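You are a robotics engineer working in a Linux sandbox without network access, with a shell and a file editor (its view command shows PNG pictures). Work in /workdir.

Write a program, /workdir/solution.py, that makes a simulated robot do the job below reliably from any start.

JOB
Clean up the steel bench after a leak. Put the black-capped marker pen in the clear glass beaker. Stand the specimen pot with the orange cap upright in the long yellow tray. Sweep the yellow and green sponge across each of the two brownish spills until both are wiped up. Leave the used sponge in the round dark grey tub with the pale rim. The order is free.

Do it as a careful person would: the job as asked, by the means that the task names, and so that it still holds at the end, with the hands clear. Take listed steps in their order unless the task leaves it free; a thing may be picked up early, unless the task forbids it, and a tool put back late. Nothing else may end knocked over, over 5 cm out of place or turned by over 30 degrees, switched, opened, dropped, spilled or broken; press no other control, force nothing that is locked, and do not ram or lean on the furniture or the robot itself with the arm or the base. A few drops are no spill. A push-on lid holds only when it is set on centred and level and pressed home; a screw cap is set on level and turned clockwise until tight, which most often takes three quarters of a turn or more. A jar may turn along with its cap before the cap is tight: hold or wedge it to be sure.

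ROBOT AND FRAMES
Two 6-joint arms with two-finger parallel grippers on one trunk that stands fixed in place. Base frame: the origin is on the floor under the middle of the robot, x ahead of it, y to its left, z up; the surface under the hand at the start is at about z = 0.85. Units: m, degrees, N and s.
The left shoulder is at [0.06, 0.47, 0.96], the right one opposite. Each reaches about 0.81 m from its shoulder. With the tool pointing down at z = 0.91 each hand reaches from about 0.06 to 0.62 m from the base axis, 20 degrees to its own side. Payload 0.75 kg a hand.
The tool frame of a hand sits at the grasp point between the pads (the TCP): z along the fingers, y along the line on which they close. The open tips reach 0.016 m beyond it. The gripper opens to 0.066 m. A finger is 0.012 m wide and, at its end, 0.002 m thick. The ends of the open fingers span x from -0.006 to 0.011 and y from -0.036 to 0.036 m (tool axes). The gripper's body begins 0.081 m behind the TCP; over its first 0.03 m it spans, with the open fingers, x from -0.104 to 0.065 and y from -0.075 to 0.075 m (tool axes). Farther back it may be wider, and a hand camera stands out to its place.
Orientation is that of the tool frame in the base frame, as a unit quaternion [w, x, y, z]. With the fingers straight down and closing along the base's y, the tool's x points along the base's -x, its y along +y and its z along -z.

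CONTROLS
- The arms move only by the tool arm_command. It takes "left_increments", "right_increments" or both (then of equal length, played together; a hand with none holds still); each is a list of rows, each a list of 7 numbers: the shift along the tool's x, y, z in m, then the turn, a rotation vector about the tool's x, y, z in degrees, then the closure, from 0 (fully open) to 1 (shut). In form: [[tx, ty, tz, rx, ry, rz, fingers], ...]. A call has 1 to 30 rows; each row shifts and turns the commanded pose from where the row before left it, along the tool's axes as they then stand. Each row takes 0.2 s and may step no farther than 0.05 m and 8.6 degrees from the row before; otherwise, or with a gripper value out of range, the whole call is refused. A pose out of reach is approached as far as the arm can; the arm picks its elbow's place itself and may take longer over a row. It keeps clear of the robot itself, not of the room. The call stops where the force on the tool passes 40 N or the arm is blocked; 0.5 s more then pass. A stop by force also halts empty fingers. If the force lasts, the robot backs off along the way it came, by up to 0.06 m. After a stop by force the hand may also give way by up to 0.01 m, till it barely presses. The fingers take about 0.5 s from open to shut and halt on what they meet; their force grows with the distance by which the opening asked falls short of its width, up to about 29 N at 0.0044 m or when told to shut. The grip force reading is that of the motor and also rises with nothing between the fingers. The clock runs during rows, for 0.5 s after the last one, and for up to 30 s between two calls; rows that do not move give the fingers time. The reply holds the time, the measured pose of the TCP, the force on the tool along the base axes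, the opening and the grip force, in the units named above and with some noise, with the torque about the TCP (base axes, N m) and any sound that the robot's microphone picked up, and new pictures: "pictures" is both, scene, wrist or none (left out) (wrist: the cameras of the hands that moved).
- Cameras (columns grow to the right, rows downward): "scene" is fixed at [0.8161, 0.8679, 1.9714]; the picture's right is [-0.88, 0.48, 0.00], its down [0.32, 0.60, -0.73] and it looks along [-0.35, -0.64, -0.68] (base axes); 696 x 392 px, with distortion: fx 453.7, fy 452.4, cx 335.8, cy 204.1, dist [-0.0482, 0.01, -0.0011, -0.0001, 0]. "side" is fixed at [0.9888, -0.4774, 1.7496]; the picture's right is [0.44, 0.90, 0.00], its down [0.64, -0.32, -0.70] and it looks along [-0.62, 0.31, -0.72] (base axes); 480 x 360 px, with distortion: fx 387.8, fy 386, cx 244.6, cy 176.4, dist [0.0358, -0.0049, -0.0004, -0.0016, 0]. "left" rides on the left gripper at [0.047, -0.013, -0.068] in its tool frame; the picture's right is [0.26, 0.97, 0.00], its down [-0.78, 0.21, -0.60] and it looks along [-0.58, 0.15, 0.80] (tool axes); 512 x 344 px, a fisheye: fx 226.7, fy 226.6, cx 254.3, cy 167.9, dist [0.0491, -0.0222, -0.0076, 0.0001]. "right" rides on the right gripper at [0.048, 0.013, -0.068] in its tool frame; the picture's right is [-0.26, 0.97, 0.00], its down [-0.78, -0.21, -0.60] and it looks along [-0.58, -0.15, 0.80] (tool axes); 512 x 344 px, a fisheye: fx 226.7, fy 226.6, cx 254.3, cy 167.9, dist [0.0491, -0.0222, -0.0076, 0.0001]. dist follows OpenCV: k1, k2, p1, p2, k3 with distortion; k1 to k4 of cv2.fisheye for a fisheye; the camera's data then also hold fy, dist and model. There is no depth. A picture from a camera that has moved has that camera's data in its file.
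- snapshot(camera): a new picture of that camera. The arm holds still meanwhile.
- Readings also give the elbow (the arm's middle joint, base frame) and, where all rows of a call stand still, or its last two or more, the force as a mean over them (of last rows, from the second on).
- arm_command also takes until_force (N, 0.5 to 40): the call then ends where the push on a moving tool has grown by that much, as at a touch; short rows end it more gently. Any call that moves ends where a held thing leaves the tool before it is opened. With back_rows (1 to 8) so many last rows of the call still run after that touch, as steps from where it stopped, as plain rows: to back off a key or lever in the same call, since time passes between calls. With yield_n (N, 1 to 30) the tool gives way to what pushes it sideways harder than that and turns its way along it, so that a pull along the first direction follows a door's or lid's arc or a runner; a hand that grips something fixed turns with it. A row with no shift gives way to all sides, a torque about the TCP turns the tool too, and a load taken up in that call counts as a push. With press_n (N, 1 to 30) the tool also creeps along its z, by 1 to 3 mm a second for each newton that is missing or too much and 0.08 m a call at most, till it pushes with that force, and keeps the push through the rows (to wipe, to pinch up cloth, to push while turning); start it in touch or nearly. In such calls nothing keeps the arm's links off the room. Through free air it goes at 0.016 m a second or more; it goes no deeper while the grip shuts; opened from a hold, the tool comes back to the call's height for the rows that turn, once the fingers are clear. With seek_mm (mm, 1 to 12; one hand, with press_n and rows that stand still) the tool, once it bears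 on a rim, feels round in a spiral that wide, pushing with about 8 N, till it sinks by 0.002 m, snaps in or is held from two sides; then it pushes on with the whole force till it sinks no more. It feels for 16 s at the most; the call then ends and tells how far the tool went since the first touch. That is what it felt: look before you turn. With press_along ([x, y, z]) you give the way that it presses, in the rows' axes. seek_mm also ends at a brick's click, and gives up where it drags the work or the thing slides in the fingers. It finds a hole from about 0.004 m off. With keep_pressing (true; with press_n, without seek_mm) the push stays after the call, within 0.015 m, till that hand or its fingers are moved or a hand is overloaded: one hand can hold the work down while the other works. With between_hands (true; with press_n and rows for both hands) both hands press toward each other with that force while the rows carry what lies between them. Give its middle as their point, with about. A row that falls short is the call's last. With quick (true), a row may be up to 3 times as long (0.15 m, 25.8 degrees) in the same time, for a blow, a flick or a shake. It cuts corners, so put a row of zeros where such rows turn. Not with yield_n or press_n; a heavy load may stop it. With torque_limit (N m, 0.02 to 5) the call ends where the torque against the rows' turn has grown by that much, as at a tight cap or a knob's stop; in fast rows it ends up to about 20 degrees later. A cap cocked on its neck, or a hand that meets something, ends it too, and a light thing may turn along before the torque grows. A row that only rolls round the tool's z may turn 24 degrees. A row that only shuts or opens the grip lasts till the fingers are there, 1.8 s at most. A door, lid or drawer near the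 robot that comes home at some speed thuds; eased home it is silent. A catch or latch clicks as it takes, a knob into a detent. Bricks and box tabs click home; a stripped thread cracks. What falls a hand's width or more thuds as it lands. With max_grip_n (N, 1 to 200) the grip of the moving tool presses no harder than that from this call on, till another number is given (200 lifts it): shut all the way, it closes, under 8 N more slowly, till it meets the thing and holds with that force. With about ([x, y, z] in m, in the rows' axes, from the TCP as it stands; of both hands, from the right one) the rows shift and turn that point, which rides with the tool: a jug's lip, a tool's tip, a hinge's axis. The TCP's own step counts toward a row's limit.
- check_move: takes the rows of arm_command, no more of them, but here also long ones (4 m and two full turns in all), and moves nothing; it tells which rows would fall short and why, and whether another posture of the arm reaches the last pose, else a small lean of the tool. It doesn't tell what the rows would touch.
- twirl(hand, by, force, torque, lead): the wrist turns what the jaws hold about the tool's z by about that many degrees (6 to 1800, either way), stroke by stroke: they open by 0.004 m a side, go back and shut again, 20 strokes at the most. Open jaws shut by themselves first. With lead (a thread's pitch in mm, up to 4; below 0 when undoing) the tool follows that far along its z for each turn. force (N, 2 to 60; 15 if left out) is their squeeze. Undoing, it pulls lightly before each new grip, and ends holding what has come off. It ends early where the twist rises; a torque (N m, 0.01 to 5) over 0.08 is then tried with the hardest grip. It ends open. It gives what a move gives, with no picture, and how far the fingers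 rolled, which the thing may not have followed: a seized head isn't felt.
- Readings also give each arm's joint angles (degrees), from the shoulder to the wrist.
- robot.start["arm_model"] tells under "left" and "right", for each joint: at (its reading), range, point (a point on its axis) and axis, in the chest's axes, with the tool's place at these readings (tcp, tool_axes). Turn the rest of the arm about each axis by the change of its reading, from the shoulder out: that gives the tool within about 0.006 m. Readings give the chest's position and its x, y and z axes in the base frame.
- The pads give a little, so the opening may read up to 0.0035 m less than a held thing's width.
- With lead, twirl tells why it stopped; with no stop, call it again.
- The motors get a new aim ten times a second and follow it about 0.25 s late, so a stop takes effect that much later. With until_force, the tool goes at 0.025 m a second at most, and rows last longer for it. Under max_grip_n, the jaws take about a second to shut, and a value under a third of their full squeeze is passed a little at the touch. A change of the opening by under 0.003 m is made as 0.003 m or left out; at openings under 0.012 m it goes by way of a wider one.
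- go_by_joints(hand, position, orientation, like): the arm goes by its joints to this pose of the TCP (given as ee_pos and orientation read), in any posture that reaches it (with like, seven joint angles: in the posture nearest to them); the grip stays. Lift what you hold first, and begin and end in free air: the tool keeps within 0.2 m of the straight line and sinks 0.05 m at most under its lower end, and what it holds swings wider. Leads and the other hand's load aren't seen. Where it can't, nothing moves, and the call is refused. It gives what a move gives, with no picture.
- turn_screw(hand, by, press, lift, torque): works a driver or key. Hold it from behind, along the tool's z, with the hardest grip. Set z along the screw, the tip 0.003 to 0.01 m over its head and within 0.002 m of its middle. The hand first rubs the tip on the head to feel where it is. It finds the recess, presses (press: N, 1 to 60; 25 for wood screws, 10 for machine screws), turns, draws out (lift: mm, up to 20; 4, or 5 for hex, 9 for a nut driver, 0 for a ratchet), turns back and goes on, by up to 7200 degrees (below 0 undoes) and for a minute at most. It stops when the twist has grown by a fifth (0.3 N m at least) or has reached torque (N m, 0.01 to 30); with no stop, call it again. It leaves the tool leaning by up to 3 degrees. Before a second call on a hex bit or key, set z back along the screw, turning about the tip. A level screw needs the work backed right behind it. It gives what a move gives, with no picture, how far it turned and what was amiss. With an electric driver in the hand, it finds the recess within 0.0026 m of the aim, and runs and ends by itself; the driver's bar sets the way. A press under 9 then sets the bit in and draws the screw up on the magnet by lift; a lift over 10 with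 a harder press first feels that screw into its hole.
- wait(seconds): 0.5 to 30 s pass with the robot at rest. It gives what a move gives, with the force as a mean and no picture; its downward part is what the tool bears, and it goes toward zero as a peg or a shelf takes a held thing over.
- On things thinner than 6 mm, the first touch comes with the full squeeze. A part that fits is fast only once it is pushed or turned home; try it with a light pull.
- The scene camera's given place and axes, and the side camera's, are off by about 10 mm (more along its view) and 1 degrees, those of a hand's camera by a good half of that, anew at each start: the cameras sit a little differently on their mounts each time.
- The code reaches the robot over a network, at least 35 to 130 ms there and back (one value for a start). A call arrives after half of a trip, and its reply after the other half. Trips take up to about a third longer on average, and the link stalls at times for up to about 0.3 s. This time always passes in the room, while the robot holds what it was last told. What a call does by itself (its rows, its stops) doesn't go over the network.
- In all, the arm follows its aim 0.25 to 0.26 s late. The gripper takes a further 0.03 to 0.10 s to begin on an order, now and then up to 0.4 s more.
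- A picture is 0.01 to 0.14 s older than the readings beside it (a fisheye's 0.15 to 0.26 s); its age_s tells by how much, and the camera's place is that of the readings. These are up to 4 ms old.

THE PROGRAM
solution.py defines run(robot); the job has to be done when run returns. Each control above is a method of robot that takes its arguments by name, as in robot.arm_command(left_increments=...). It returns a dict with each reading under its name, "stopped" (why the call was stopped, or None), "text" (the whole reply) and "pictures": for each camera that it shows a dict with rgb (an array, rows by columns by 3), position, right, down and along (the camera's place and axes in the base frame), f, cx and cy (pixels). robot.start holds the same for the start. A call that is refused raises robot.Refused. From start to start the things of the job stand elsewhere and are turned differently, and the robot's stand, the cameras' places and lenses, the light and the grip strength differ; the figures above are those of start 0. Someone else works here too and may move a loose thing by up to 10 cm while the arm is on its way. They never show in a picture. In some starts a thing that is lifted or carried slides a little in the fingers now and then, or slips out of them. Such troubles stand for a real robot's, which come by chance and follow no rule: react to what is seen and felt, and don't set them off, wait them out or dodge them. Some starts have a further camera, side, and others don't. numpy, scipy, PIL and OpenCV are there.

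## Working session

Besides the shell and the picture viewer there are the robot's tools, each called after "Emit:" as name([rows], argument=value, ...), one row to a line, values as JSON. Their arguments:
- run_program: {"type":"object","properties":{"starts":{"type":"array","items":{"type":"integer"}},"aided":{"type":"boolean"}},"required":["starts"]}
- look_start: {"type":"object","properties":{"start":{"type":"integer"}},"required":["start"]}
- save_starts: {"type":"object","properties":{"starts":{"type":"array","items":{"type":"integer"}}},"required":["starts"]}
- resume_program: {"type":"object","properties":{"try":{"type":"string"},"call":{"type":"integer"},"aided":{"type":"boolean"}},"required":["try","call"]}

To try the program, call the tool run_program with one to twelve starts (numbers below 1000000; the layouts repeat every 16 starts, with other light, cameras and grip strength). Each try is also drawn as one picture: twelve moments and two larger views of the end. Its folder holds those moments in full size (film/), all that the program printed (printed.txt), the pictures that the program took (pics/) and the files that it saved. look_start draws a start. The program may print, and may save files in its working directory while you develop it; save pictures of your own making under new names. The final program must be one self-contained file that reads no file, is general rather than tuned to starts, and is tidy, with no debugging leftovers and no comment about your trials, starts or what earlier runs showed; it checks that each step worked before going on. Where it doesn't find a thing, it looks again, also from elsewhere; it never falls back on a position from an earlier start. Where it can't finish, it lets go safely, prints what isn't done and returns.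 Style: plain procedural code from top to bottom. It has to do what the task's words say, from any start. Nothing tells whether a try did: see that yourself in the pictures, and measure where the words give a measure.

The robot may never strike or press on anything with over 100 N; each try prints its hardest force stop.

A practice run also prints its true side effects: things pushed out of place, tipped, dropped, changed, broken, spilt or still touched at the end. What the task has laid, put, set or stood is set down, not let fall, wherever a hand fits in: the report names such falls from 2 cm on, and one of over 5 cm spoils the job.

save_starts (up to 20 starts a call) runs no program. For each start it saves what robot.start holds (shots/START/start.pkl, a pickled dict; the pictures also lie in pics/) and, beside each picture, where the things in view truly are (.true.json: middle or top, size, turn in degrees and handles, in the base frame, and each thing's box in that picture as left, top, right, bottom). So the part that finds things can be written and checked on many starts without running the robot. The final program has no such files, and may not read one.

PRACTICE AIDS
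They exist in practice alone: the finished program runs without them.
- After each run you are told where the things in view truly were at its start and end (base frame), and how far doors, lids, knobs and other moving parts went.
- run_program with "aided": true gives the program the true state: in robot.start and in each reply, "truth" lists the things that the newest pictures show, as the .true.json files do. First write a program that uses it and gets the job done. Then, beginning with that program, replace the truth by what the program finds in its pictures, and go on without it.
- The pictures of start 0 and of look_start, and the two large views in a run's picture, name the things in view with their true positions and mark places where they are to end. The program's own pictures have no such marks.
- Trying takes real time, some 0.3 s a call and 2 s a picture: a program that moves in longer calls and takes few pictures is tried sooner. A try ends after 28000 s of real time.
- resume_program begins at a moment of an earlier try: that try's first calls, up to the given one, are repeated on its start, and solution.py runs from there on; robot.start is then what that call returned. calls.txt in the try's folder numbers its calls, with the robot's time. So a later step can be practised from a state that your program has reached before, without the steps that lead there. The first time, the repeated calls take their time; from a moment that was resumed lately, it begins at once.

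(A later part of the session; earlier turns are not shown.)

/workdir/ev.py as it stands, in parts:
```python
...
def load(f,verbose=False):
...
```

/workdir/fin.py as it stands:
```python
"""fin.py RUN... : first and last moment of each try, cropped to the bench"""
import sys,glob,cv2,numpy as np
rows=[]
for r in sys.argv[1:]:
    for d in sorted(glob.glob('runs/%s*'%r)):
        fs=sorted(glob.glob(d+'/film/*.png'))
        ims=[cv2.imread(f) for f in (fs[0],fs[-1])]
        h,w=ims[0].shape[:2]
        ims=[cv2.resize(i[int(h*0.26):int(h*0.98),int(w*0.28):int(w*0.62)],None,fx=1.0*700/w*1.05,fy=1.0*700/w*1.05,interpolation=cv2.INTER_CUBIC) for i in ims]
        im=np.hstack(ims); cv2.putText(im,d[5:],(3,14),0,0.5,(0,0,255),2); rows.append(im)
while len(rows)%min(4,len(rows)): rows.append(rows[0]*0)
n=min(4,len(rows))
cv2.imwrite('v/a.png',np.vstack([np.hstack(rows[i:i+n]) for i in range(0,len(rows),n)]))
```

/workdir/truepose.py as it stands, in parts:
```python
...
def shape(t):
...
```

View /workdir/v/fin044.png

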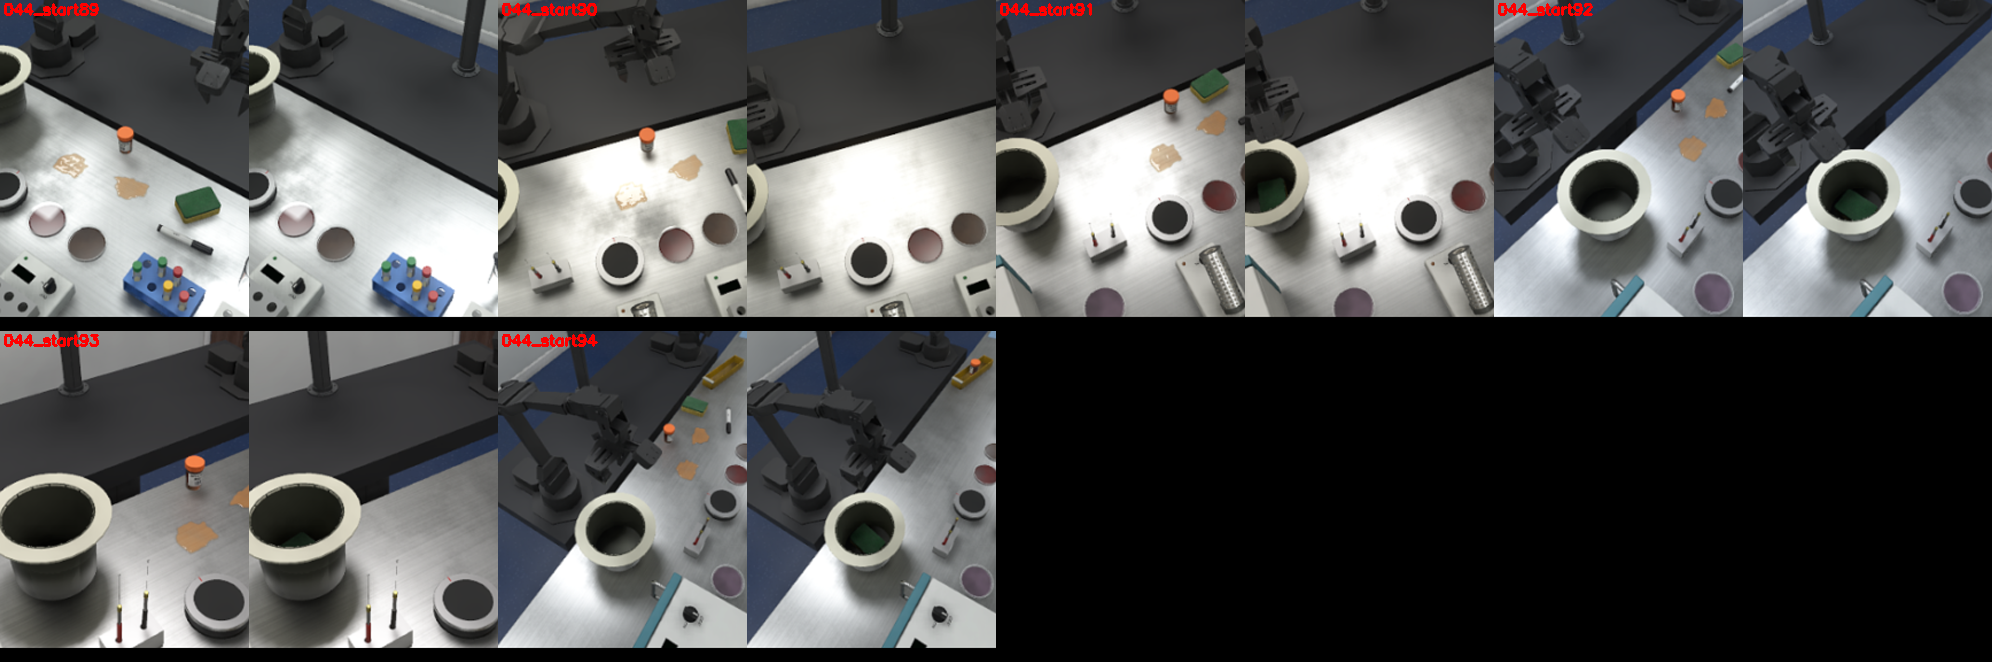

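```bash
cd /workdir && sed -i 's/int(w\*0.28):int(w\*0.62)/int(w*0.26):int(w*0.72)/; s/min(4,len(rows))/min(3,len(rows))/g' fin.py && python3 fin.py 044_start93 044_start90 && cp v/a.png v/fin93.png
```

```text
(no output)
```

View /workdir/v/fin93.png

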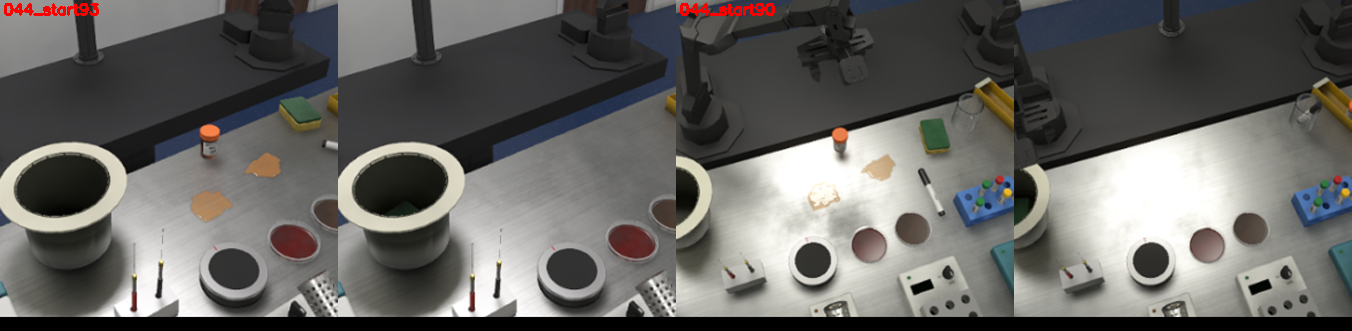

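Emit:
run_program(starts=[95,96,97,98,99,100])

```text
start 95: the program ran to its end; ended at 475 s after 375 calls; force stops 0; side effects: none; picture: runs/045_start95/film.png
truly, at the start (base frame, m): marker pen middle [0.425, 0.1, 0.859], turned -91.0 degrees; lab beaker middle [0.385, 0.254, 0.897], turned 36.0 degrees; specimen pot middle [0.255, -0.08, 0.884], turned 90.0 degrees; drip tray top [0.328, 0.411, 0.854], turned 18.0 degrees; sponge middle [0.325, 0.156, 0.866]; waste tub middle [0.333, -0.477, 0.92], turned -27.0 degrees; pot cap middle [0.255, -0.08, 0.915], turned 90.0 degrees; tube cap middle [0.517, 0.202, 0.948], turned -99.0 degrees; tube cap middle [0.517, 0.238, 0.948], turned -110.0 degrees; tube cap middle [0.553, 0.166, 0.948], turned -66.0 degrees; sample tube middle [0.517, 0.202, 0.903], turned -99.0 degrees; tube cap middle [0.553, 0.238, 0.948], turned -77.0 degrees; sample tube middle [0.517, 0.238, 0.903], turned -110.0 degrees; tube cap middle [0.553, 0.274, 0.948], turned -88.0 degrees; sample tube middle [0.553, 0.166, 0.903], turned -66.0 degrees; petri dish lid middle [0.54, -0.1, 0.861], turned -90.0 degrees
truly, at the end (base frame, m): marker pen middle [0.378, 0.24, 0.921], turned 54.0 degrees; lab beaker middle [0.386, 0.252, 0.897], turned 36.0 degrees; specimen pot middle [0.335, 0.414, 0.888], turned -135.0 degrees; drip tray top [0.328, 0.411, 0.854], turned 18.0 degrees; sponge middle [0.33, -0.471, 0.87]; waste tub middle [0.335, -0.474, 0.92], turned -26.0 degrees; pot cap middle [0.335, 0.414, 0.919], turned -135.0 degrees; yellow drip tray middle [0.327, 0.41, 0.871], turned 18.0 degrees; wire loop middle [0.531, -0.422, 0.96], turned 90.0 degrees; wire loop middle [0.531, -0.378,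 0.96], turned 90.0 degrees; incubator switch middle [0.6, -0.65, 1.111], turned to 0.0 degrees (shut 0.0, open 90.0); loop stand middle [0.525, -0.4, 0.872], turned -90.0 degrees; white tube rack middle [0.535, 0.41, 0.875], turned -90.0 degrees; tube cap middle [0.553, 0.274, 0.948], turned -88.0 degrees; tube cap middle [0.517, 0.238, 0.948], turned -110.0 degrees; pot cap middle [0.52, 0.68, 0.915], turned -85.0 degrees
truly, parts that move: turntable disc turns from 0 (shut) to 360 (open) degrees: 0 at the start, 0 to 0 on the way, 0 at the end; incubator switch turns from 0 (shut) to 90 (open) degrees: 0 at the start, 0 to 0 on the way, 0 at the end; incubator door turns from 0 (shut) to 110 (open) degrees: 0 at the start, 0 to 0 on the way, 0 at the end; steriliser switch turns from 0 (shut) to 90 (open) degrees: 0 at the start, 0 to 0 on the way, 0 at the end
Trouble: the pen met the rim of the beaker

start 96: the program ran to its end; ended at 407 s after 314 calls; force stops 0; side effects: none; picture: runs/045_start96/film.png
truly, at the start (base frame, m): marker pen middle [0.412, 0.147, 0.859], turned 177.0 degrees; lab beaker middle [0.447, 0.298, 0.897], turned 23.0 degrees; specimen pot middle [0.305, -0.13, 0.884], turned 90.0 degrees; drip tray top [0.296, 0.364, 0.854], turned -81.0 degrees; sponge middle [0.322, 0.069, 0.866]; waste tub middle [0.393, -0.514, 0.92], turned -9.0 degrees; pot cap middle [0.305, -0.13, 0.915], turned 90.0 degrees; yellow drip tray middle [0.296, 0.365, 0.871], turned -81.0 degrees; pot cap middle [0.57, 0.63, 0.915], turned -85.0 degrees; specimen pot middle [0.57, 0.63, 0.884], turned -85.0 degrees; white tube rack middle [0.585, 0.36, 0.875], turned -90.0 degrees; tube cap middle [0.567, 0.188, 0.948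], turned -110.0 degrees; tube cap middle [0.603, 0.224, 0.948], turned -88.0 degrees
truly, at the end (base frame, m): marker pen middle [0.457, 0.292, 0.921], turned -95.0 degrees; lab beaker middle [0.449, 0.298, 0.897], turned 23.0 degrees; specimen pot middle [0.302, 0.358, 0.888], turned 41.0 degrees; drip tray top [0.297, 0.364, 0.854], turned -81.0 degrees; sponge middle [0.39, -0.504, 0.87]; waste tub middle [0.393, -0.514, 0.92], turned -9.0 degrees; pot cap middle [0.302, 0.358, 0.919], turned 41.0 degrees; yellow drip tray middle [0.296, 0.365, 0.871], turned -81.0 degrees; wire loop middle [0.581, -0.472, 0.96], turned 90.0 degrees; wire loop middle [0.581, -0.428, 0.96], turned 90.0 degrees; pot cap middle [0.57, 0.63, 0.915], turned -85.0 degrees; loop stand middle [0.575, -0.45, 0.872], turned -90.0 degrees; white tube rack middle [0.585, 0.36, 0.875], turned -90.0 degrees; specimen pot middle [0.57, 0.63, 0.884], turned -85.0 degrees; incubator switch middle [0.65, -0.7, 1.111], turned to 0.0 degrees (shut 0.0, open 90.0); tube cap middle [0.603, 0.224, 0.948], turned -88.0 degrees
truly, parts that move: turntable disc turns from 0 (shut) to 360 (open) degrees: 0 at the start, 0 to 0 on the way, 0 at the end; incubator switch turns from 0 (shut) to 90 (open) degrees: 0 at the start, 0 to 0 on the way, 0 at the end; steriliser switch turns from 0 (shut) to 90 (open) degrees: 0 at the start, 0 to 0 on the way, 0 at the end; block heater switch turns from 0 (shut) to 90 (open) degrees: 0 at the start, 0 to 0 on the way, 0 at the end; incubator door turns from 0 (shut) to 110 (open) degrees: 0 at the start, 0 to 0 on the way, 0 at the end

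start 97: the program ran to its end; ended at 508 s after 398 calls; force stops 0; side effects: none; picture: runs/045_start97/film.png
truly, at the start (base frame, m): marker pen middle [0.489, 0.152, 0.859], turned -51.0 degrees; lab beaker middle [0.542, 0.328, 0.897], turned 5.0 degrees; specimen pot middle [0.355, -0.08, 0.884], turned 90.0 degrees; drip tray top [0.424, 0.465, 0.854], turned 25.0 degrees; sponge middle [0.38, 0.169, 0.866]; waste tub middle [0.44, -0.464, 0.92], turned 62.0 degrees; pot cap middle [0.355, -0.08, 0.915], turned 90.0 degrees; wire loop middle [0.631, -0.422, 0.96], turned 90.0 degrees; wire loop middle [0.631, -0.378, 0.96], turned 90.0 degrees; tube cap middle [0.617, 0.202, 0.948], turned -99.0 degrees; loop stand middle [0.625, -0.4, 0.872], turned -90.0 degrees; tube cap middle [0.617, 0.238, 0.948], turned -110.0 degrees; incubator switch middle [0.7, -0.65, 1.111], turned to 0.0 degrees (shut 0.0, open 90.0)
truly, at the end (base frame, m): marker pen middle [0.559, 0.338, 0.921], turned -160.0 degrees; lab beaker middle [0.545, 0.327, 0.897], turned 4.0 degrees; specimen pot middle [0.43, 0.474, 0.888], turned -149.0 degrees; drip tray top [0.424, 0.465, 0.854], turned 25.0 degrees; sponge middle [0.437, -0.466, 0.87]; waste tub middle [0.44, -0.464, 0.92], turned 62.0 degrees; pot cap middle [0.43, 0.474, 0.919], turned -149.0 degrees; yellow drip tray middle [0.423, 0.464, 0.871], turned 25.0 degrees; wire loop middle [0.631, -0.422, 0.96], turned 90.0 degrees; wire loop middle [0.631, -0.378, 0.96], turned 90.0 degrees; loop stand middle [0.625, -0.4, 0.872], turned -90.0 degrees; white tube rack middle [0.635, 0.41, 0.875], turned -90.0 degrees; tube cap middle [0.617, 0.238, 0.948], turned -110.0 degrees; incubator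 switch middle [0.7, -0.65, 1.111], turned to 0.0 degrees (shut 0.0, open 90.0); tube cap middle [0.653, 0.274, 0.948], turned -88.0 degrees; pot cap middle [0.62, 0.68, 0.915], turned -85.0 degrees
truly, parts that move: incubator switch turns from 0 (shut) to 90 (open) degrees: 0 at the start, 0 to 0 on the way, 0 at the end; turntable disc turns from 0 (shut) to 360 (open) degrees: 0 at the start, 0 to 0 on the way, 0 at the end; steriliser switch turns from 0 (shut) to 90 (open) degrees: 0 at the start, 0 to 0 on the way, 0 at the end; incubator door turns from 0 (shut) to 110 (open) degrees: 0 at the start, 0 to 0 on the way, 0 at the end

start 98: the program ran to its end; ended at 484 s after 364 calls; force stops 0; side effects: none; picture: runs/045_start98/film.png
truly, at the start (base frame, m): marker pen middle [0.488, 0.088, 0.859], turned -178.0 degrees; lab beaker middle [0.523, 0.225, 0.897], turned -7.0 degrees; specimen pot middle [0.355, -0.08, 0.884], turned 90.0 degrees; drip tray top [0.395, 0.427, 0.854], turned -107.0 degrees; sponge middle [0.386, 0.209, 0.866]; waste tub middle [0.418, -0.486, 0.92], turned -41.0 degrees; pot cap middle [0.355, -0.08, 0.915], turned 90.0 degrees; tube cap middle [0.617, 0.202, 0.948], turned -99.0 degrees; tube cap middle [0.617, 0.238, 0.948], turned -110.0 degrees; tube cap middle [0.653, 0.166, 0.948], turned -66.0 degrees
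truly, at the end (base frame, m): marker pen middle [0.531, 0.21, 0.921], turned -74.0 degrees; lab beaker middle [0.523, 0.225, 0.897], turned -7.0 degrees; specimen pot middle [0.395, 0.423, 0.888], turned -98.0 degrees; drip tray top [0.395, 0.427, 0.854], turned -107.0 degrees; sponge middle [0.409, -0.489, 0.87]; waste tub middle [0.418, -0.486, 0.92], turned -41.0 degrees; pot cap middle [0.395, 0.423, 0.919], turned -98.0 degrees; yellow drip tray middle [0.396, 0.429, 0.871], turned -107.0 degrees; wire loop middle [0.631, -0.422, 0.96], turned 90.0 degrees; wire loop middle [0.631, -0.378, 0.96], turned 90.0 degrees; loop stand middle [0.625, -0.4, 0.872], turned -90.0 degrees; white tube rack middle [0.635, 0.41, 0.875], turned -90.0 degrees; tube cap middle [0.617, 0.238, 0.948], turned -110.0 degrees; incubator switch middle [0.7, -0.65, 1.111], turned to 0.0 degrees (shut 0.0, open 90.0); tube cap middle [0.653, 0.274, 0.948], turned -88.0 degrees; pot cap middle [0.62, 0.68, 0.915], turned -85.0 degrees
truly, parts that move: turntable disc turns from 0 (shut) to 360 (open) degrees: 0 at the start, 0 to 0 on the way, 0 at the end; incubator switch turns from 0 (shut) to 90 (open) degrees: 0 at the start, 0 to 0 on the way, 0 at the end; steriliser switch turns from 0 (shut) to 90 (open) degrees: 0 at the start, 0 to 0 on the way, 0 at the end; block heater switch turns from 0 (shut) to 90 (open) degrees: 0 at the start, 0 to 0 on the way, 0 at the end; incubator door turns from 0 (shut) to 110 (open) degrees: 0 at the start, 0 to 0 on the way, 0 at the end

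start 99: the program ran to its end; ended at 512 s after 383 calls; force stops 0; side effects: none; picture: runs/045_start99/film.png
truly, at the start (base frame, m): marker pen middle [0.431, 0.082, 0.859], turned 92.0 degrees; lab beaker middle [0.374, 0.286, 0.897], turned -47.0 degrees; specimen pot middle [0.255, -0.08, 0.884], turned 90.0 degrees; drip tray top [0.329, 0.488, 0.854], turned 95.0 degrees; sponge middle [0.327, 0.156, 0.866]; waste tub middle [0.325, -0.476, 0.92], turned 172.0 degrees; pot cap middle [0.255, -0.08, 0.915], turned 90.0 degrees; tube cap middle [0.517, 0.202, 0.948], turned -99.0 degrees; tube cap middle [0.517, 0.238, 0.948], turned -110.0 degrees; tube cap middle [0.553, 0.166, 0.948], turned -66.0 degrees; tube cap middle [0.553, 0.238, 0.948], turned -77.0 degrees; tube cap middle [0.553, 0.274, 0.948], turned -88.0 degrees; sample tube middle [0.517, 0.202, 0.903], turned -99.0 degrees; sample tube middle [0.517, 0.238, 0.903], turned -110.0 degrees; sample tube middle [0.553, 0.166, 0.903], turned -66.0 degrees; sample tube middle [0.553, 0.238, 0.903], turned -77.0 degrees
truly, at the end (base frame, m): marker pen middle [0.286, 0.318, 0.918], turned -133.0 degrees; lab beaker middle [0.28, 0.31, 0.897], turned -47.0 degrees; specimen pot middle [0.326, 0.492, 0.888], turned -32.0 degrees; drip tray top [0.329, 0.488, 0.854], turned 95.0 degrees; sponge middle [0.32, -0.481, 0.87]; waste tub middle [0.325, -0.476, 0.92], turned 172.0 degrees; pot cap middle [0.326, 0.492, 0.919], turned -32.0 degrees; yellow drip tray middle [0.329, 0.487, 0.871], turned 95.0 degrees; wire loop middle [0.531, -0.422, 0.96], turned 90.0 degrees; wire loop middle [0.531, -0.378, 0.96], turned 90.0 degrees; incubator switch middle [0.6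, -0.65, 1.111], turned to 0.0 degrees (shut 0.0, open 90.0); loop stand middle [0.525, -0.4, 0.872], turned -90.0 degrees; white tube rack middle [0.535, 0.41, 0.875], turned -90.0 degrees; tube cap middle [0.517, 0.238, 0.948], turned -110.0 degrees; tube cap middle [0.553, 0.274, 0.948], turned -88.0 degrees; pot cap middle [0.52, 0.68, 0.915], turned -85.0 degrees
truly, parts that move: turntable disc turns from 0 (shut) to 360 (open) degrees: 0 at the start, 0 to 0 on the way, 0 at the end; incubator switch turns from 0 (shut) to 90 (open) degrees: 0 at the start, 0 to 0 on the way, 0 at the end; steriliser switch turns from 0 (shut) to 90 (open) degrees: 0 at the start, 0 to 0 on the way, 0 at the end; incubator door turns from 0 (shut) to 110 (open) degrees: 0 at the start, 0 to 0 on the way, 0 at the end
Trouble: the beaker is not where it was

start 100: the program ran to its end; ended at 546 s after 466 calls; force stops 0; side effects: none; picture: runs/045_start100/film.png
truly, at the start (base frame, m): marker pen middle [0.574, 0.113, 0.859], turned -39.0 degrees; lab beaker middle [0.555, 0.262, 0.897], turned 62.0 degrees; specimen pot middle [0.405, -0.13, 0.884], turned 90.0 degrees; drip tray top [0.455, 0.293, 0.854], turned 87.0 degrees; sponge middle [0.425, 0.084, 0.866]; waste tub middle [0.488, -0.411, 0.92], turned 79.0 degrees; pot cap middle [0.405, -0.13, 0.915], turned 90.0 degrees; yellow drip tray middle [0.455, 0.292, 0.871], turned 87.0 degrees
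truly, at the end (base frame, m): marker pen middle [0.559, 0.246, 0.921], turned 110.0 degrees; lab beaker middle [0.557, 0.261, 0.897], turned 62.0 degrees; specimen pot middle [0.453, 0.292, 0.888], turned 97.0 degrees; drip tray top [0.455, 0.293, 0.854], turned 87.0 degrees; sponge middle [0.486, -0.408, 0.87]; waste tub middle [0.488, -0.409, 0.92], turned 80.0 degrees; pot cap middle [0.453, 0.292, 0.919], turned 97.0 degrees; yellow drip tray middle [0.455, 0.291, 0.871], turned 87.0 degrees; wire loop middle [0.681, -0.472, 0.96], turned 90.0 degrees; wire loop middle [0.681, -0.428, 0.96], turned 90.0 degrees; pot cap middle [0.67, 0.63, 0.915], turned -85.0 degrees; loop stand middle [0.675, -0.45, 0.872], turned -90.0 degrees
truly, parts that move: turntable disc turns from 0 (shut) to 360 (open) degrees: 0 at the start, 0 to 0 on the way, 0 at the end; top bench unit drawer slides from 0 (shut) to 475 (open) mm: 0 at the start, 0 to 0 on the way, 0 at the end; second bench unit drawer slides from 0 (shut) to 475 (open) mm: 0 at the start, 0 to 0 on the way, 0 at the end; outfeed button slides from 0 (shut) to 3 (open) mm: -0 at the start, -0 to -0 on the way, -0 at the end; steriliser switch turns from 0 (shut) to 90 (open) degrees: 0 at the start, 0 to 0 on the way, 0 at the end; block heater switch turns from 0 (shut) to 90 (open) degrees: 0 at the start, 0 to 0 on the way, 0 at the end; incubator switch turns from 0 (shut) to 90 (open) degrees: 0 at the start, 0 to 0 on the way, 0 at the end
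```

```bash
cd /workdir && md5sum solution.py && cat fin.py && python3 fin.py 045 && ls -d */ | head -40
```

```text
c142011c598cf35d51c5841fac578b45  solution.py
"""fin.py RUN... : first and last moment of each try, cropped to the bench"""
import sys,glob,cv2,numpy as np
rows=[]
for r in sys.argv[1:]:
    for d in sorted(glob.glob('runs/%s*'%r)):
        fs=sorted(glob.glob(d+'/film/*.png'))
        ims=[cv2.imread(f) for f in (fs[0],fs[-1])]
        h,w=ims[0].shape[:2]
        ims=[cv2.resize(i[int(h*0.26):int(h*0.98),int(w*0.26):int(w*0.72)],None,fx=1.0*700/w*1.05,fy=1.0*700/w*1.05,interpolation=cv2.INTER_CUBIC) for i in ims]
        im=np.hstack(ims); cv2.putText(im,d[5:],(3,14),0,0.5,(0,0,255),2); rows.append(im)
while len(rows)%min(3,len(rows)): rows.append(rows[0]*0)
n=min(3,len(rows))
cv2.imwrite('v/a.png',np.vstack([np.hstack(rows[i:i+n]) for i in range(0,len(rows),n)]))
pics/
runs/
shots/
src/
src_final1/
src_v2/
start0/
v/
```

View /workdir/v/a.png

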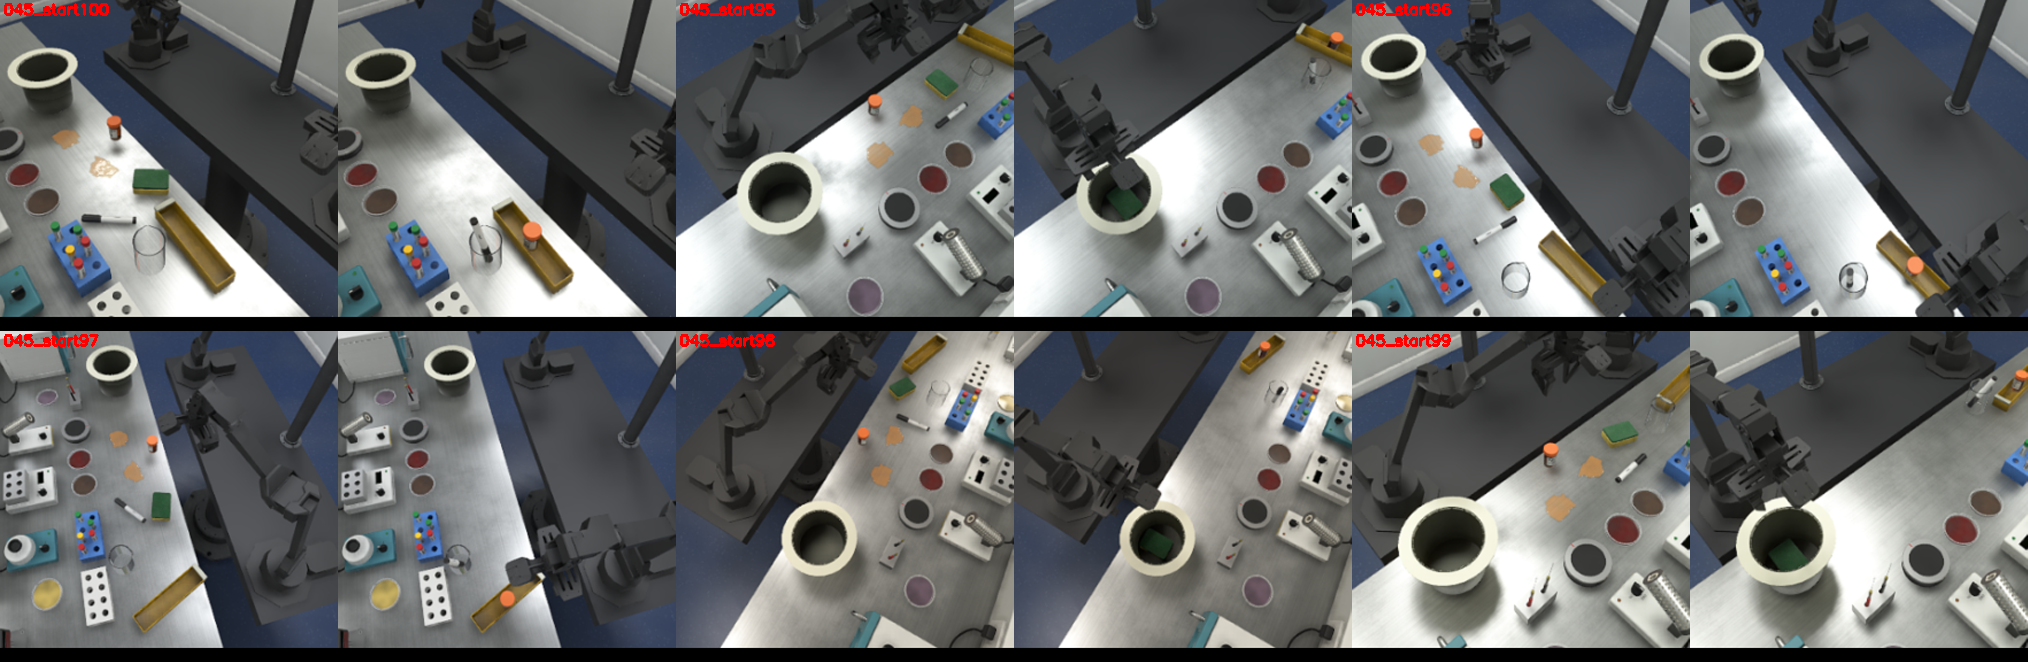

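```bash
cd /workdir && ls runs | tail -14 && for d in runs/045*; do echo == $d; cat $d/printed.txt; ls $d; done
```

```text
043_start87
043_start88
044_start89
044_start90
044_start91
044_start92
044_start93
044_start94
045_start100
045_start95
045_start96
045_start97
045_start98
045_start99
== runs/045_start100
calls.txt
film
film.png
pics
printed.txt
solution.py
== runs/045_start95
Trouble: the pen met the rim of the beaker
calls.txt
film
film.png
pics
printed.txt
solution.py
== runs/045_start96
calls.txt
film
film.png
pics
printed.txt
solution.py
== runs/045_start97
calls.txt
film
film.png
pics
printed.txt
solution.py
== runs/045_start98
calls.txt
film
film.png
pics
printed.txt
solution.py
== runs/045_start99
Trouble: the beaker is not where it was
calls.txt
film
film.png
pics
printed.txt
solution.py
```

View /workdir/runs/045_start99/film.png

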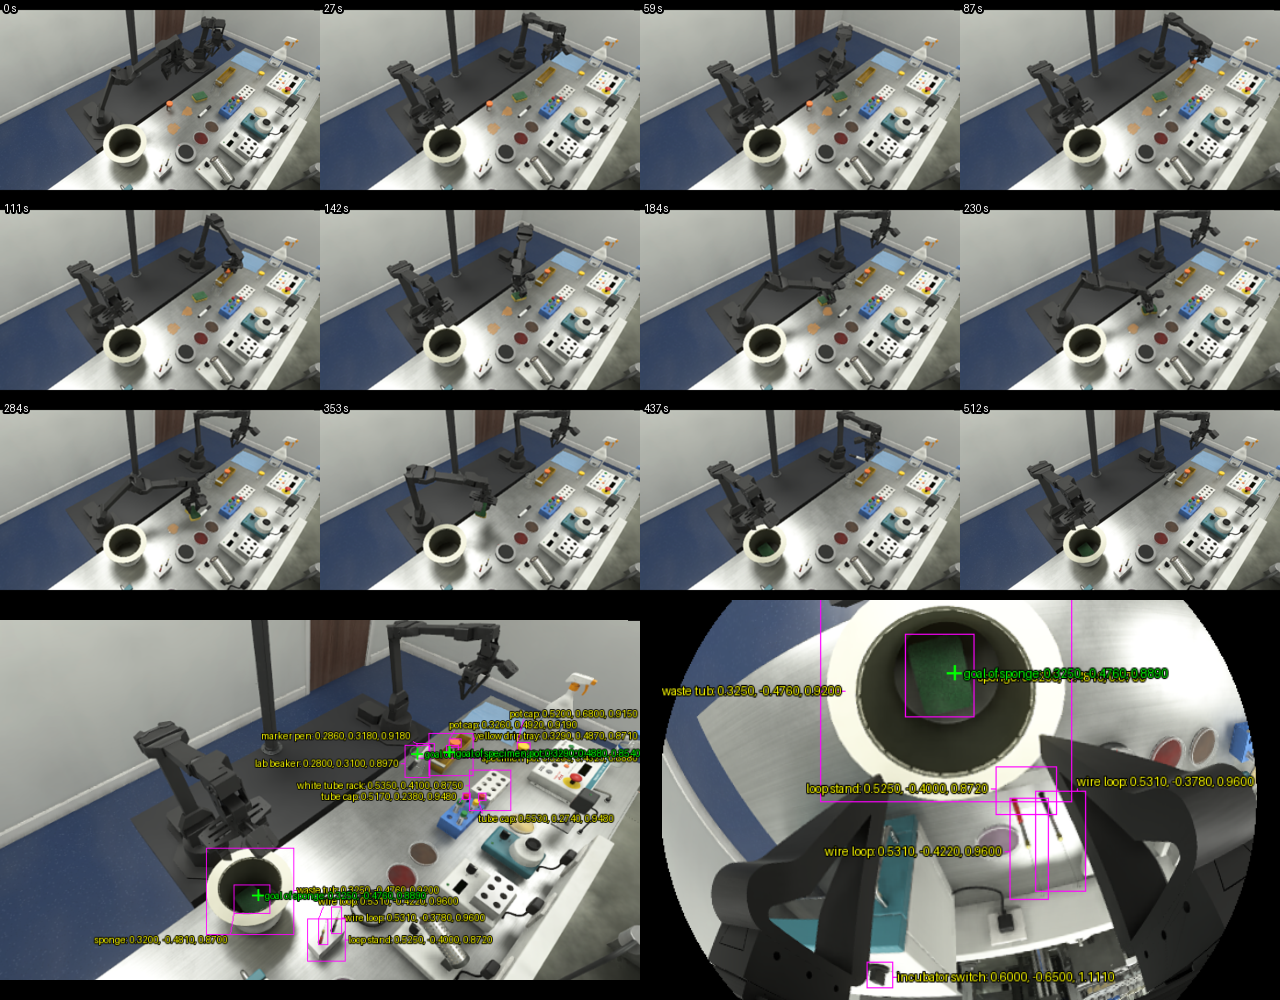

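```bash
cd /workdir && ls runs/045_start99/film runs/045_start99/pics | head -120; cut -c1-160 runs/045_start99/calls.txt | head -70
```

```text
runs/045_start99/film:
00_0s.png
01_27s.png
02_59s.png
03_87s.png
04_111s.png
05_142s.png
06_184s.png
07_230s.png
08_284s.png
09_353s.png
10_437s.png
11_512s.png

runs/045_start99/pics:
000_left.json
000_left.png
000_right.json
000_right.png
000_scene.json
000_scene.png
000_side.json
000_side.png
005_right.json
005_right.png
008_right.json
008_right.png
012_right.json
012_right.png
017_left.json
017_left.png
020_left.json
020_left.png
024_left.json
024_left.png
027_left.json
027_left.png
031_left.json
031_left.png
033_scene.json
033_scene.png
035_side.json
035_side.png
042_left.json
042_left.png
047_left.json
047_left.png
054_left.json
054_left.png
061_left.json
061_left.png
065_left.json
065_left.png
068_left.json
068_left.png
092_left.json
092_left.png
098_left.json
098_left.png
102_left.json
102_left.png
106_left.json
106_left.png
109_left.json
109_left.png
112_left.json
112_left.png
116_left.json
116_left.png
121_left.json
121_left.png
140_left.json
140_left.png
147_right.json
147_right.png
153_right.json
153_right.png
156_right.json
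156_right.png
159_right.json
159_right.png
163_right.json
163_right.png
166_right.json
166_right.png
171_right.json
171_right.png
262_right.json
262_right.png
265_right.json
265_right.png
300_right.json
300_right.png
305_right.json
305_right.png
308_right.json
308_right.png
312_right.json
312_right.png
315_right.json
315_right.png
320_right.json
320_right.png
334_right.json
334_right.png
337_right.json
337_right.png
343_left.json
343_left.png
348_left.json
348_left.png
356_left.json
356_left.png
362_left.json
362_left.png
365_left.json
365_left.png
369_left.json
369_left.png
373_left.json
1 3.2 s arm_command
2 5.9 s arm_command
3 7.0 s wait
4 7.1 s snapshot
5 9.4 s arm_command
6 10.5 s wait
7 10.7 s snapshot
8 12.4 s arm_command
9 13.5 s wait
10 13.6 s snapshot
11 16.8 s arm_command
12 20.7 s arm_command
13 21.8 s wait
14 21.9 s snapshot
15 23.7 s arm_command
16 24.8 s wait
17 24.9 s snapshot
18 26.6 s arm_command
19 27.8 s wait
20 27.9 s snapshot
21 29.8 s arm_command
22 30.9 s wait
23 31.0 s snapshot
24 33.1 s arm_command
25 34.2 s wait
26 34.3 s snapshot
27 35.5 s wait
28 35.7 s snapshot
29 36.9 s wait
30 37.0 s snapshot
31 54.1 s arm_command
32 59.4 s arm_command
33 60.4 s arm_command
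34 61.7 s wait
35 61.8 s snapshot
36 64.6 s arm_command
37 65.5 s arm_command
38 66.6 s wait
39 66.7 s snapshot
40 69.2 s arm_command
41 70.1 s arm_command
42 72.3 s arm_command
43 73.5 s arm_command
44 74.7 s wait
45 74.8 s snapshot
46 81.3 s arm_command
47 86.6 s arm_command
48 87.4 s arm_command
49 88.5 s wait
50 88.7 s snapshot
51 90.9 s arm_command
52 92.0 s wait
53 92.1 s snapshot
54 95.2 s arm_command
55 96.4 s wait
56 96.5 s snapshot
57 99.3 s arm_command
58 100.1 s arm_command
59 101.0 s arm_command
60 101.8 s arm_command
61 102.6 s arm_command
62 103.4 s arm_command
63 104.3 s arm_command
64 105.1 s arm_command
65 105.9 s arm_command
66 106.8 s arm_command
67 107.6 s arm_command
68 108.4 s arm_command
69 109.3 s arm_command
70 110.1 s arm_command
```

```bash
cd /workdir && python3 - <<'E'
import cv2,glob,numpy as np
fs=sorted(glob.glob('runs/045_start99/film/*.png'))
ims=[]
for f in fs:
    i=cv2.imread(f);h,w=i.shape[:2]
    c=i[int(h*0.18):int(h*0.62),int(w*0.56):int(w*0.80)]
    c=cv2.resize(c,(400,400*c.shape[0]//c.shape[1]),interpolation=cv2.INTER_CUBIC)
    cv2.putText(c,f.split('/')[-1],(3,16),0,0.6,(0,0,255),2);ims.append(c)
cv2.imwrite('v/b.png',np.vstack([np.hstack(ims[k:k+4]) for k in (0,4,8)]))
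E
sed -n '325,420p' runs/045_start99/calls.txt | tr '\n' ';'; ls runs/045_start99/pics | grep png | tail -32 | tr '\n' ' '
```

```text
325 432.3 s arm_command;326 433.4 s wait;327 433.6 s snapshot;328 437.2 s arm_command;329 438.3 s wait;330 438.4 s snapshot;331 443.9 s arm_command;332 446.1 s arm_command;333 447.2 s wait;334 447.3 s snapshot;335 448.5 s wait;336 448.6 s snapshot;337 449.8 s wait;338 449.9 s snapshot;339 456.0 s arm_command;340 461.3 s arm_command;341 462.3 s arm_command;342 463.6 s arm_command;343 464.8 s wait;344 464.9 s snapshot;345 466.4 s arm_command;346 467.5 s wait;347 467.7 s snapshot;348 470.8 s arm_command;349 471.9 s wait;350 472.0 s snapshot;351 474.6 s arm_command;352 475.4 s arm_command;353 476.3 s arm_command;354 477.1 s arm_command;355 477.9 s arm_command;356 478.7 s arm_command;357 479.6 s arm_command;358 480.4 s arm_command;359 481.2 s arm_command;360 482.0 s arm_command;361 483.5 s arm_command;362 484.3 s arm_command;363 485.1 s arm_command;364 485.9 s arm_command;365 486.8 s arm_command;366 487.6 s arm_command;367 488.4 s arm_command;368 489.3 s arm_command;369 490.1 s arm_command;370 491.0 s arm_command;371 493.4 s arm_command;372 495.6 s arm_command;373 496.8 s wait;374 496.9 s snapshot;375 500.5 s wait;376 500.6 s snapshot;377 502.4 s wait;378 502.6 s snapshot;379 504.0 s wait;380 504.1 s snapshot;381 510.1 s arm_command;382 511.4 s arm_command;383 512.2 s arm_command;153_right.png 156_right.png 159_right.png 163_right.png 166_right.png 171_right.png 262_right.png 265_right.png 300_right.png 305_right.png 308_right.png 312_right.png 315_right.png 320_right.png 334_right.png 337_right.png 343_left.png 348_left.png 356_left.png 362_left.png 365_left.png 369_left.png 373_left.png 375_scene.png 377_side.png 383_left.png 386_left.png 389_left.png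 414_left.png 417_left.png 419_right.png 421_left.png 
```

View /workdir/v/b.png

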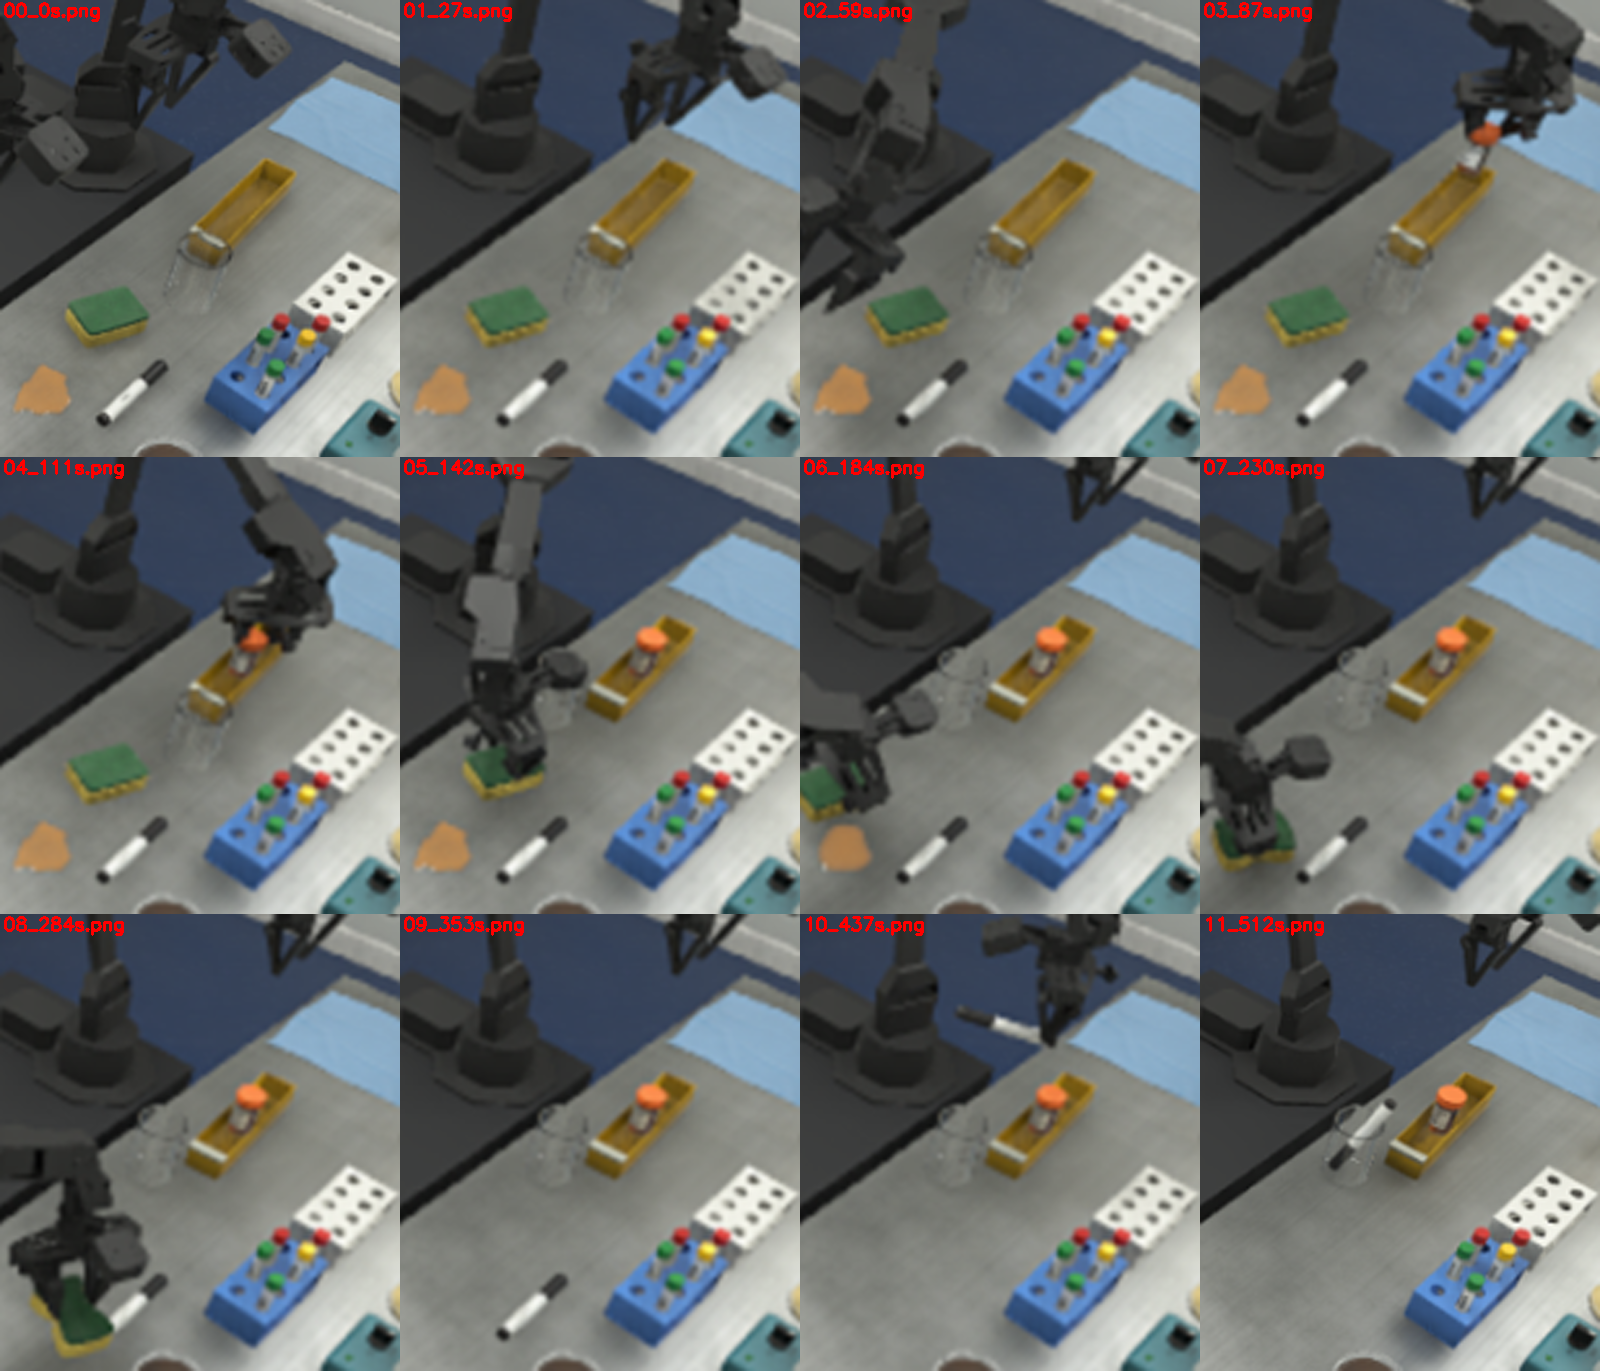

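```bash
cd /workdir && sed -n '70,112p' runs/045_start99/calls.txt | tr '\n' ';'; echo; python3 - <<'E'
import cv2,json,numpy as np
d='runs/045_start99/pics/'
ims=[]
for n in ('065','068','092','098','102','106','109','112'):
    j=json.load(open(d+n+'_left.json'));print(n,np.round(j['position'],3))
    i=cv2.imread(d+n+'_left.png');cv2.putText(i,n,(3,20),0,0.7,(0,0,255),2);ims.append(i)
cv2.imwrite('v/b.png',np.vstack([np.hstack(ims[k:k+4]) for k in (0,4)]))
E
```

```text
70 110.1 s arm_command;71 110.9 s arm_command;72 111.7 s arm_command;73 112.5 s arm_command;74 114.0 s arm_command;75 115.6 s arm_command;76 116.7 s wait;77 116.8 s snapshot;78 120.7 s arm_command;79 125.3 s arm_command;80 126.4 s wait;81 126.5 s snapshot;82 129.5 s arm_command;83 130.3 s arm_command;84 131.4 s wait;85 131.6 s snapshot;86 134.4 s arm_command;87 135.5 s wait;88 135.6 s snapshot;89 136.5 s arm_command;90 137.7 s wait;91 137.8 s snapshot;92 138.9 s arm_command;93 140.0 s wait;94 140.1 s snapshot;95 141.3 s arm_command;96 142.4 s wait;97 142.5 s snapshot;98 143.5 s arm_command;99 144.9 s arm_command;100 146.1 s arm_command;101 147.2 s wait;102 147.3 s snapshot;103 152.7 s arm_command;104 154.7 s arm_command;105 155.7 s arm_command;106 156.6 s arm_command;107 157.4 s arm_command;108 158.2 s arm_command;109 159.0 s arm_command;110 159.8 s arm_command;111 160.7 s arm_command;112 161.5 s arm_command;
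065 [0.405 0.43  1.058]
068 [0.387 0.45  1.009]
092 [0.414 0.418 1.042]
098 [0.3   0.054 1.027]
102 [0.344 0.081 0.958]
106 [0.34 0.08 0.94]
109 [0.328 0.084 0.94 ]
112 [0.317 0.089 0.942]
```

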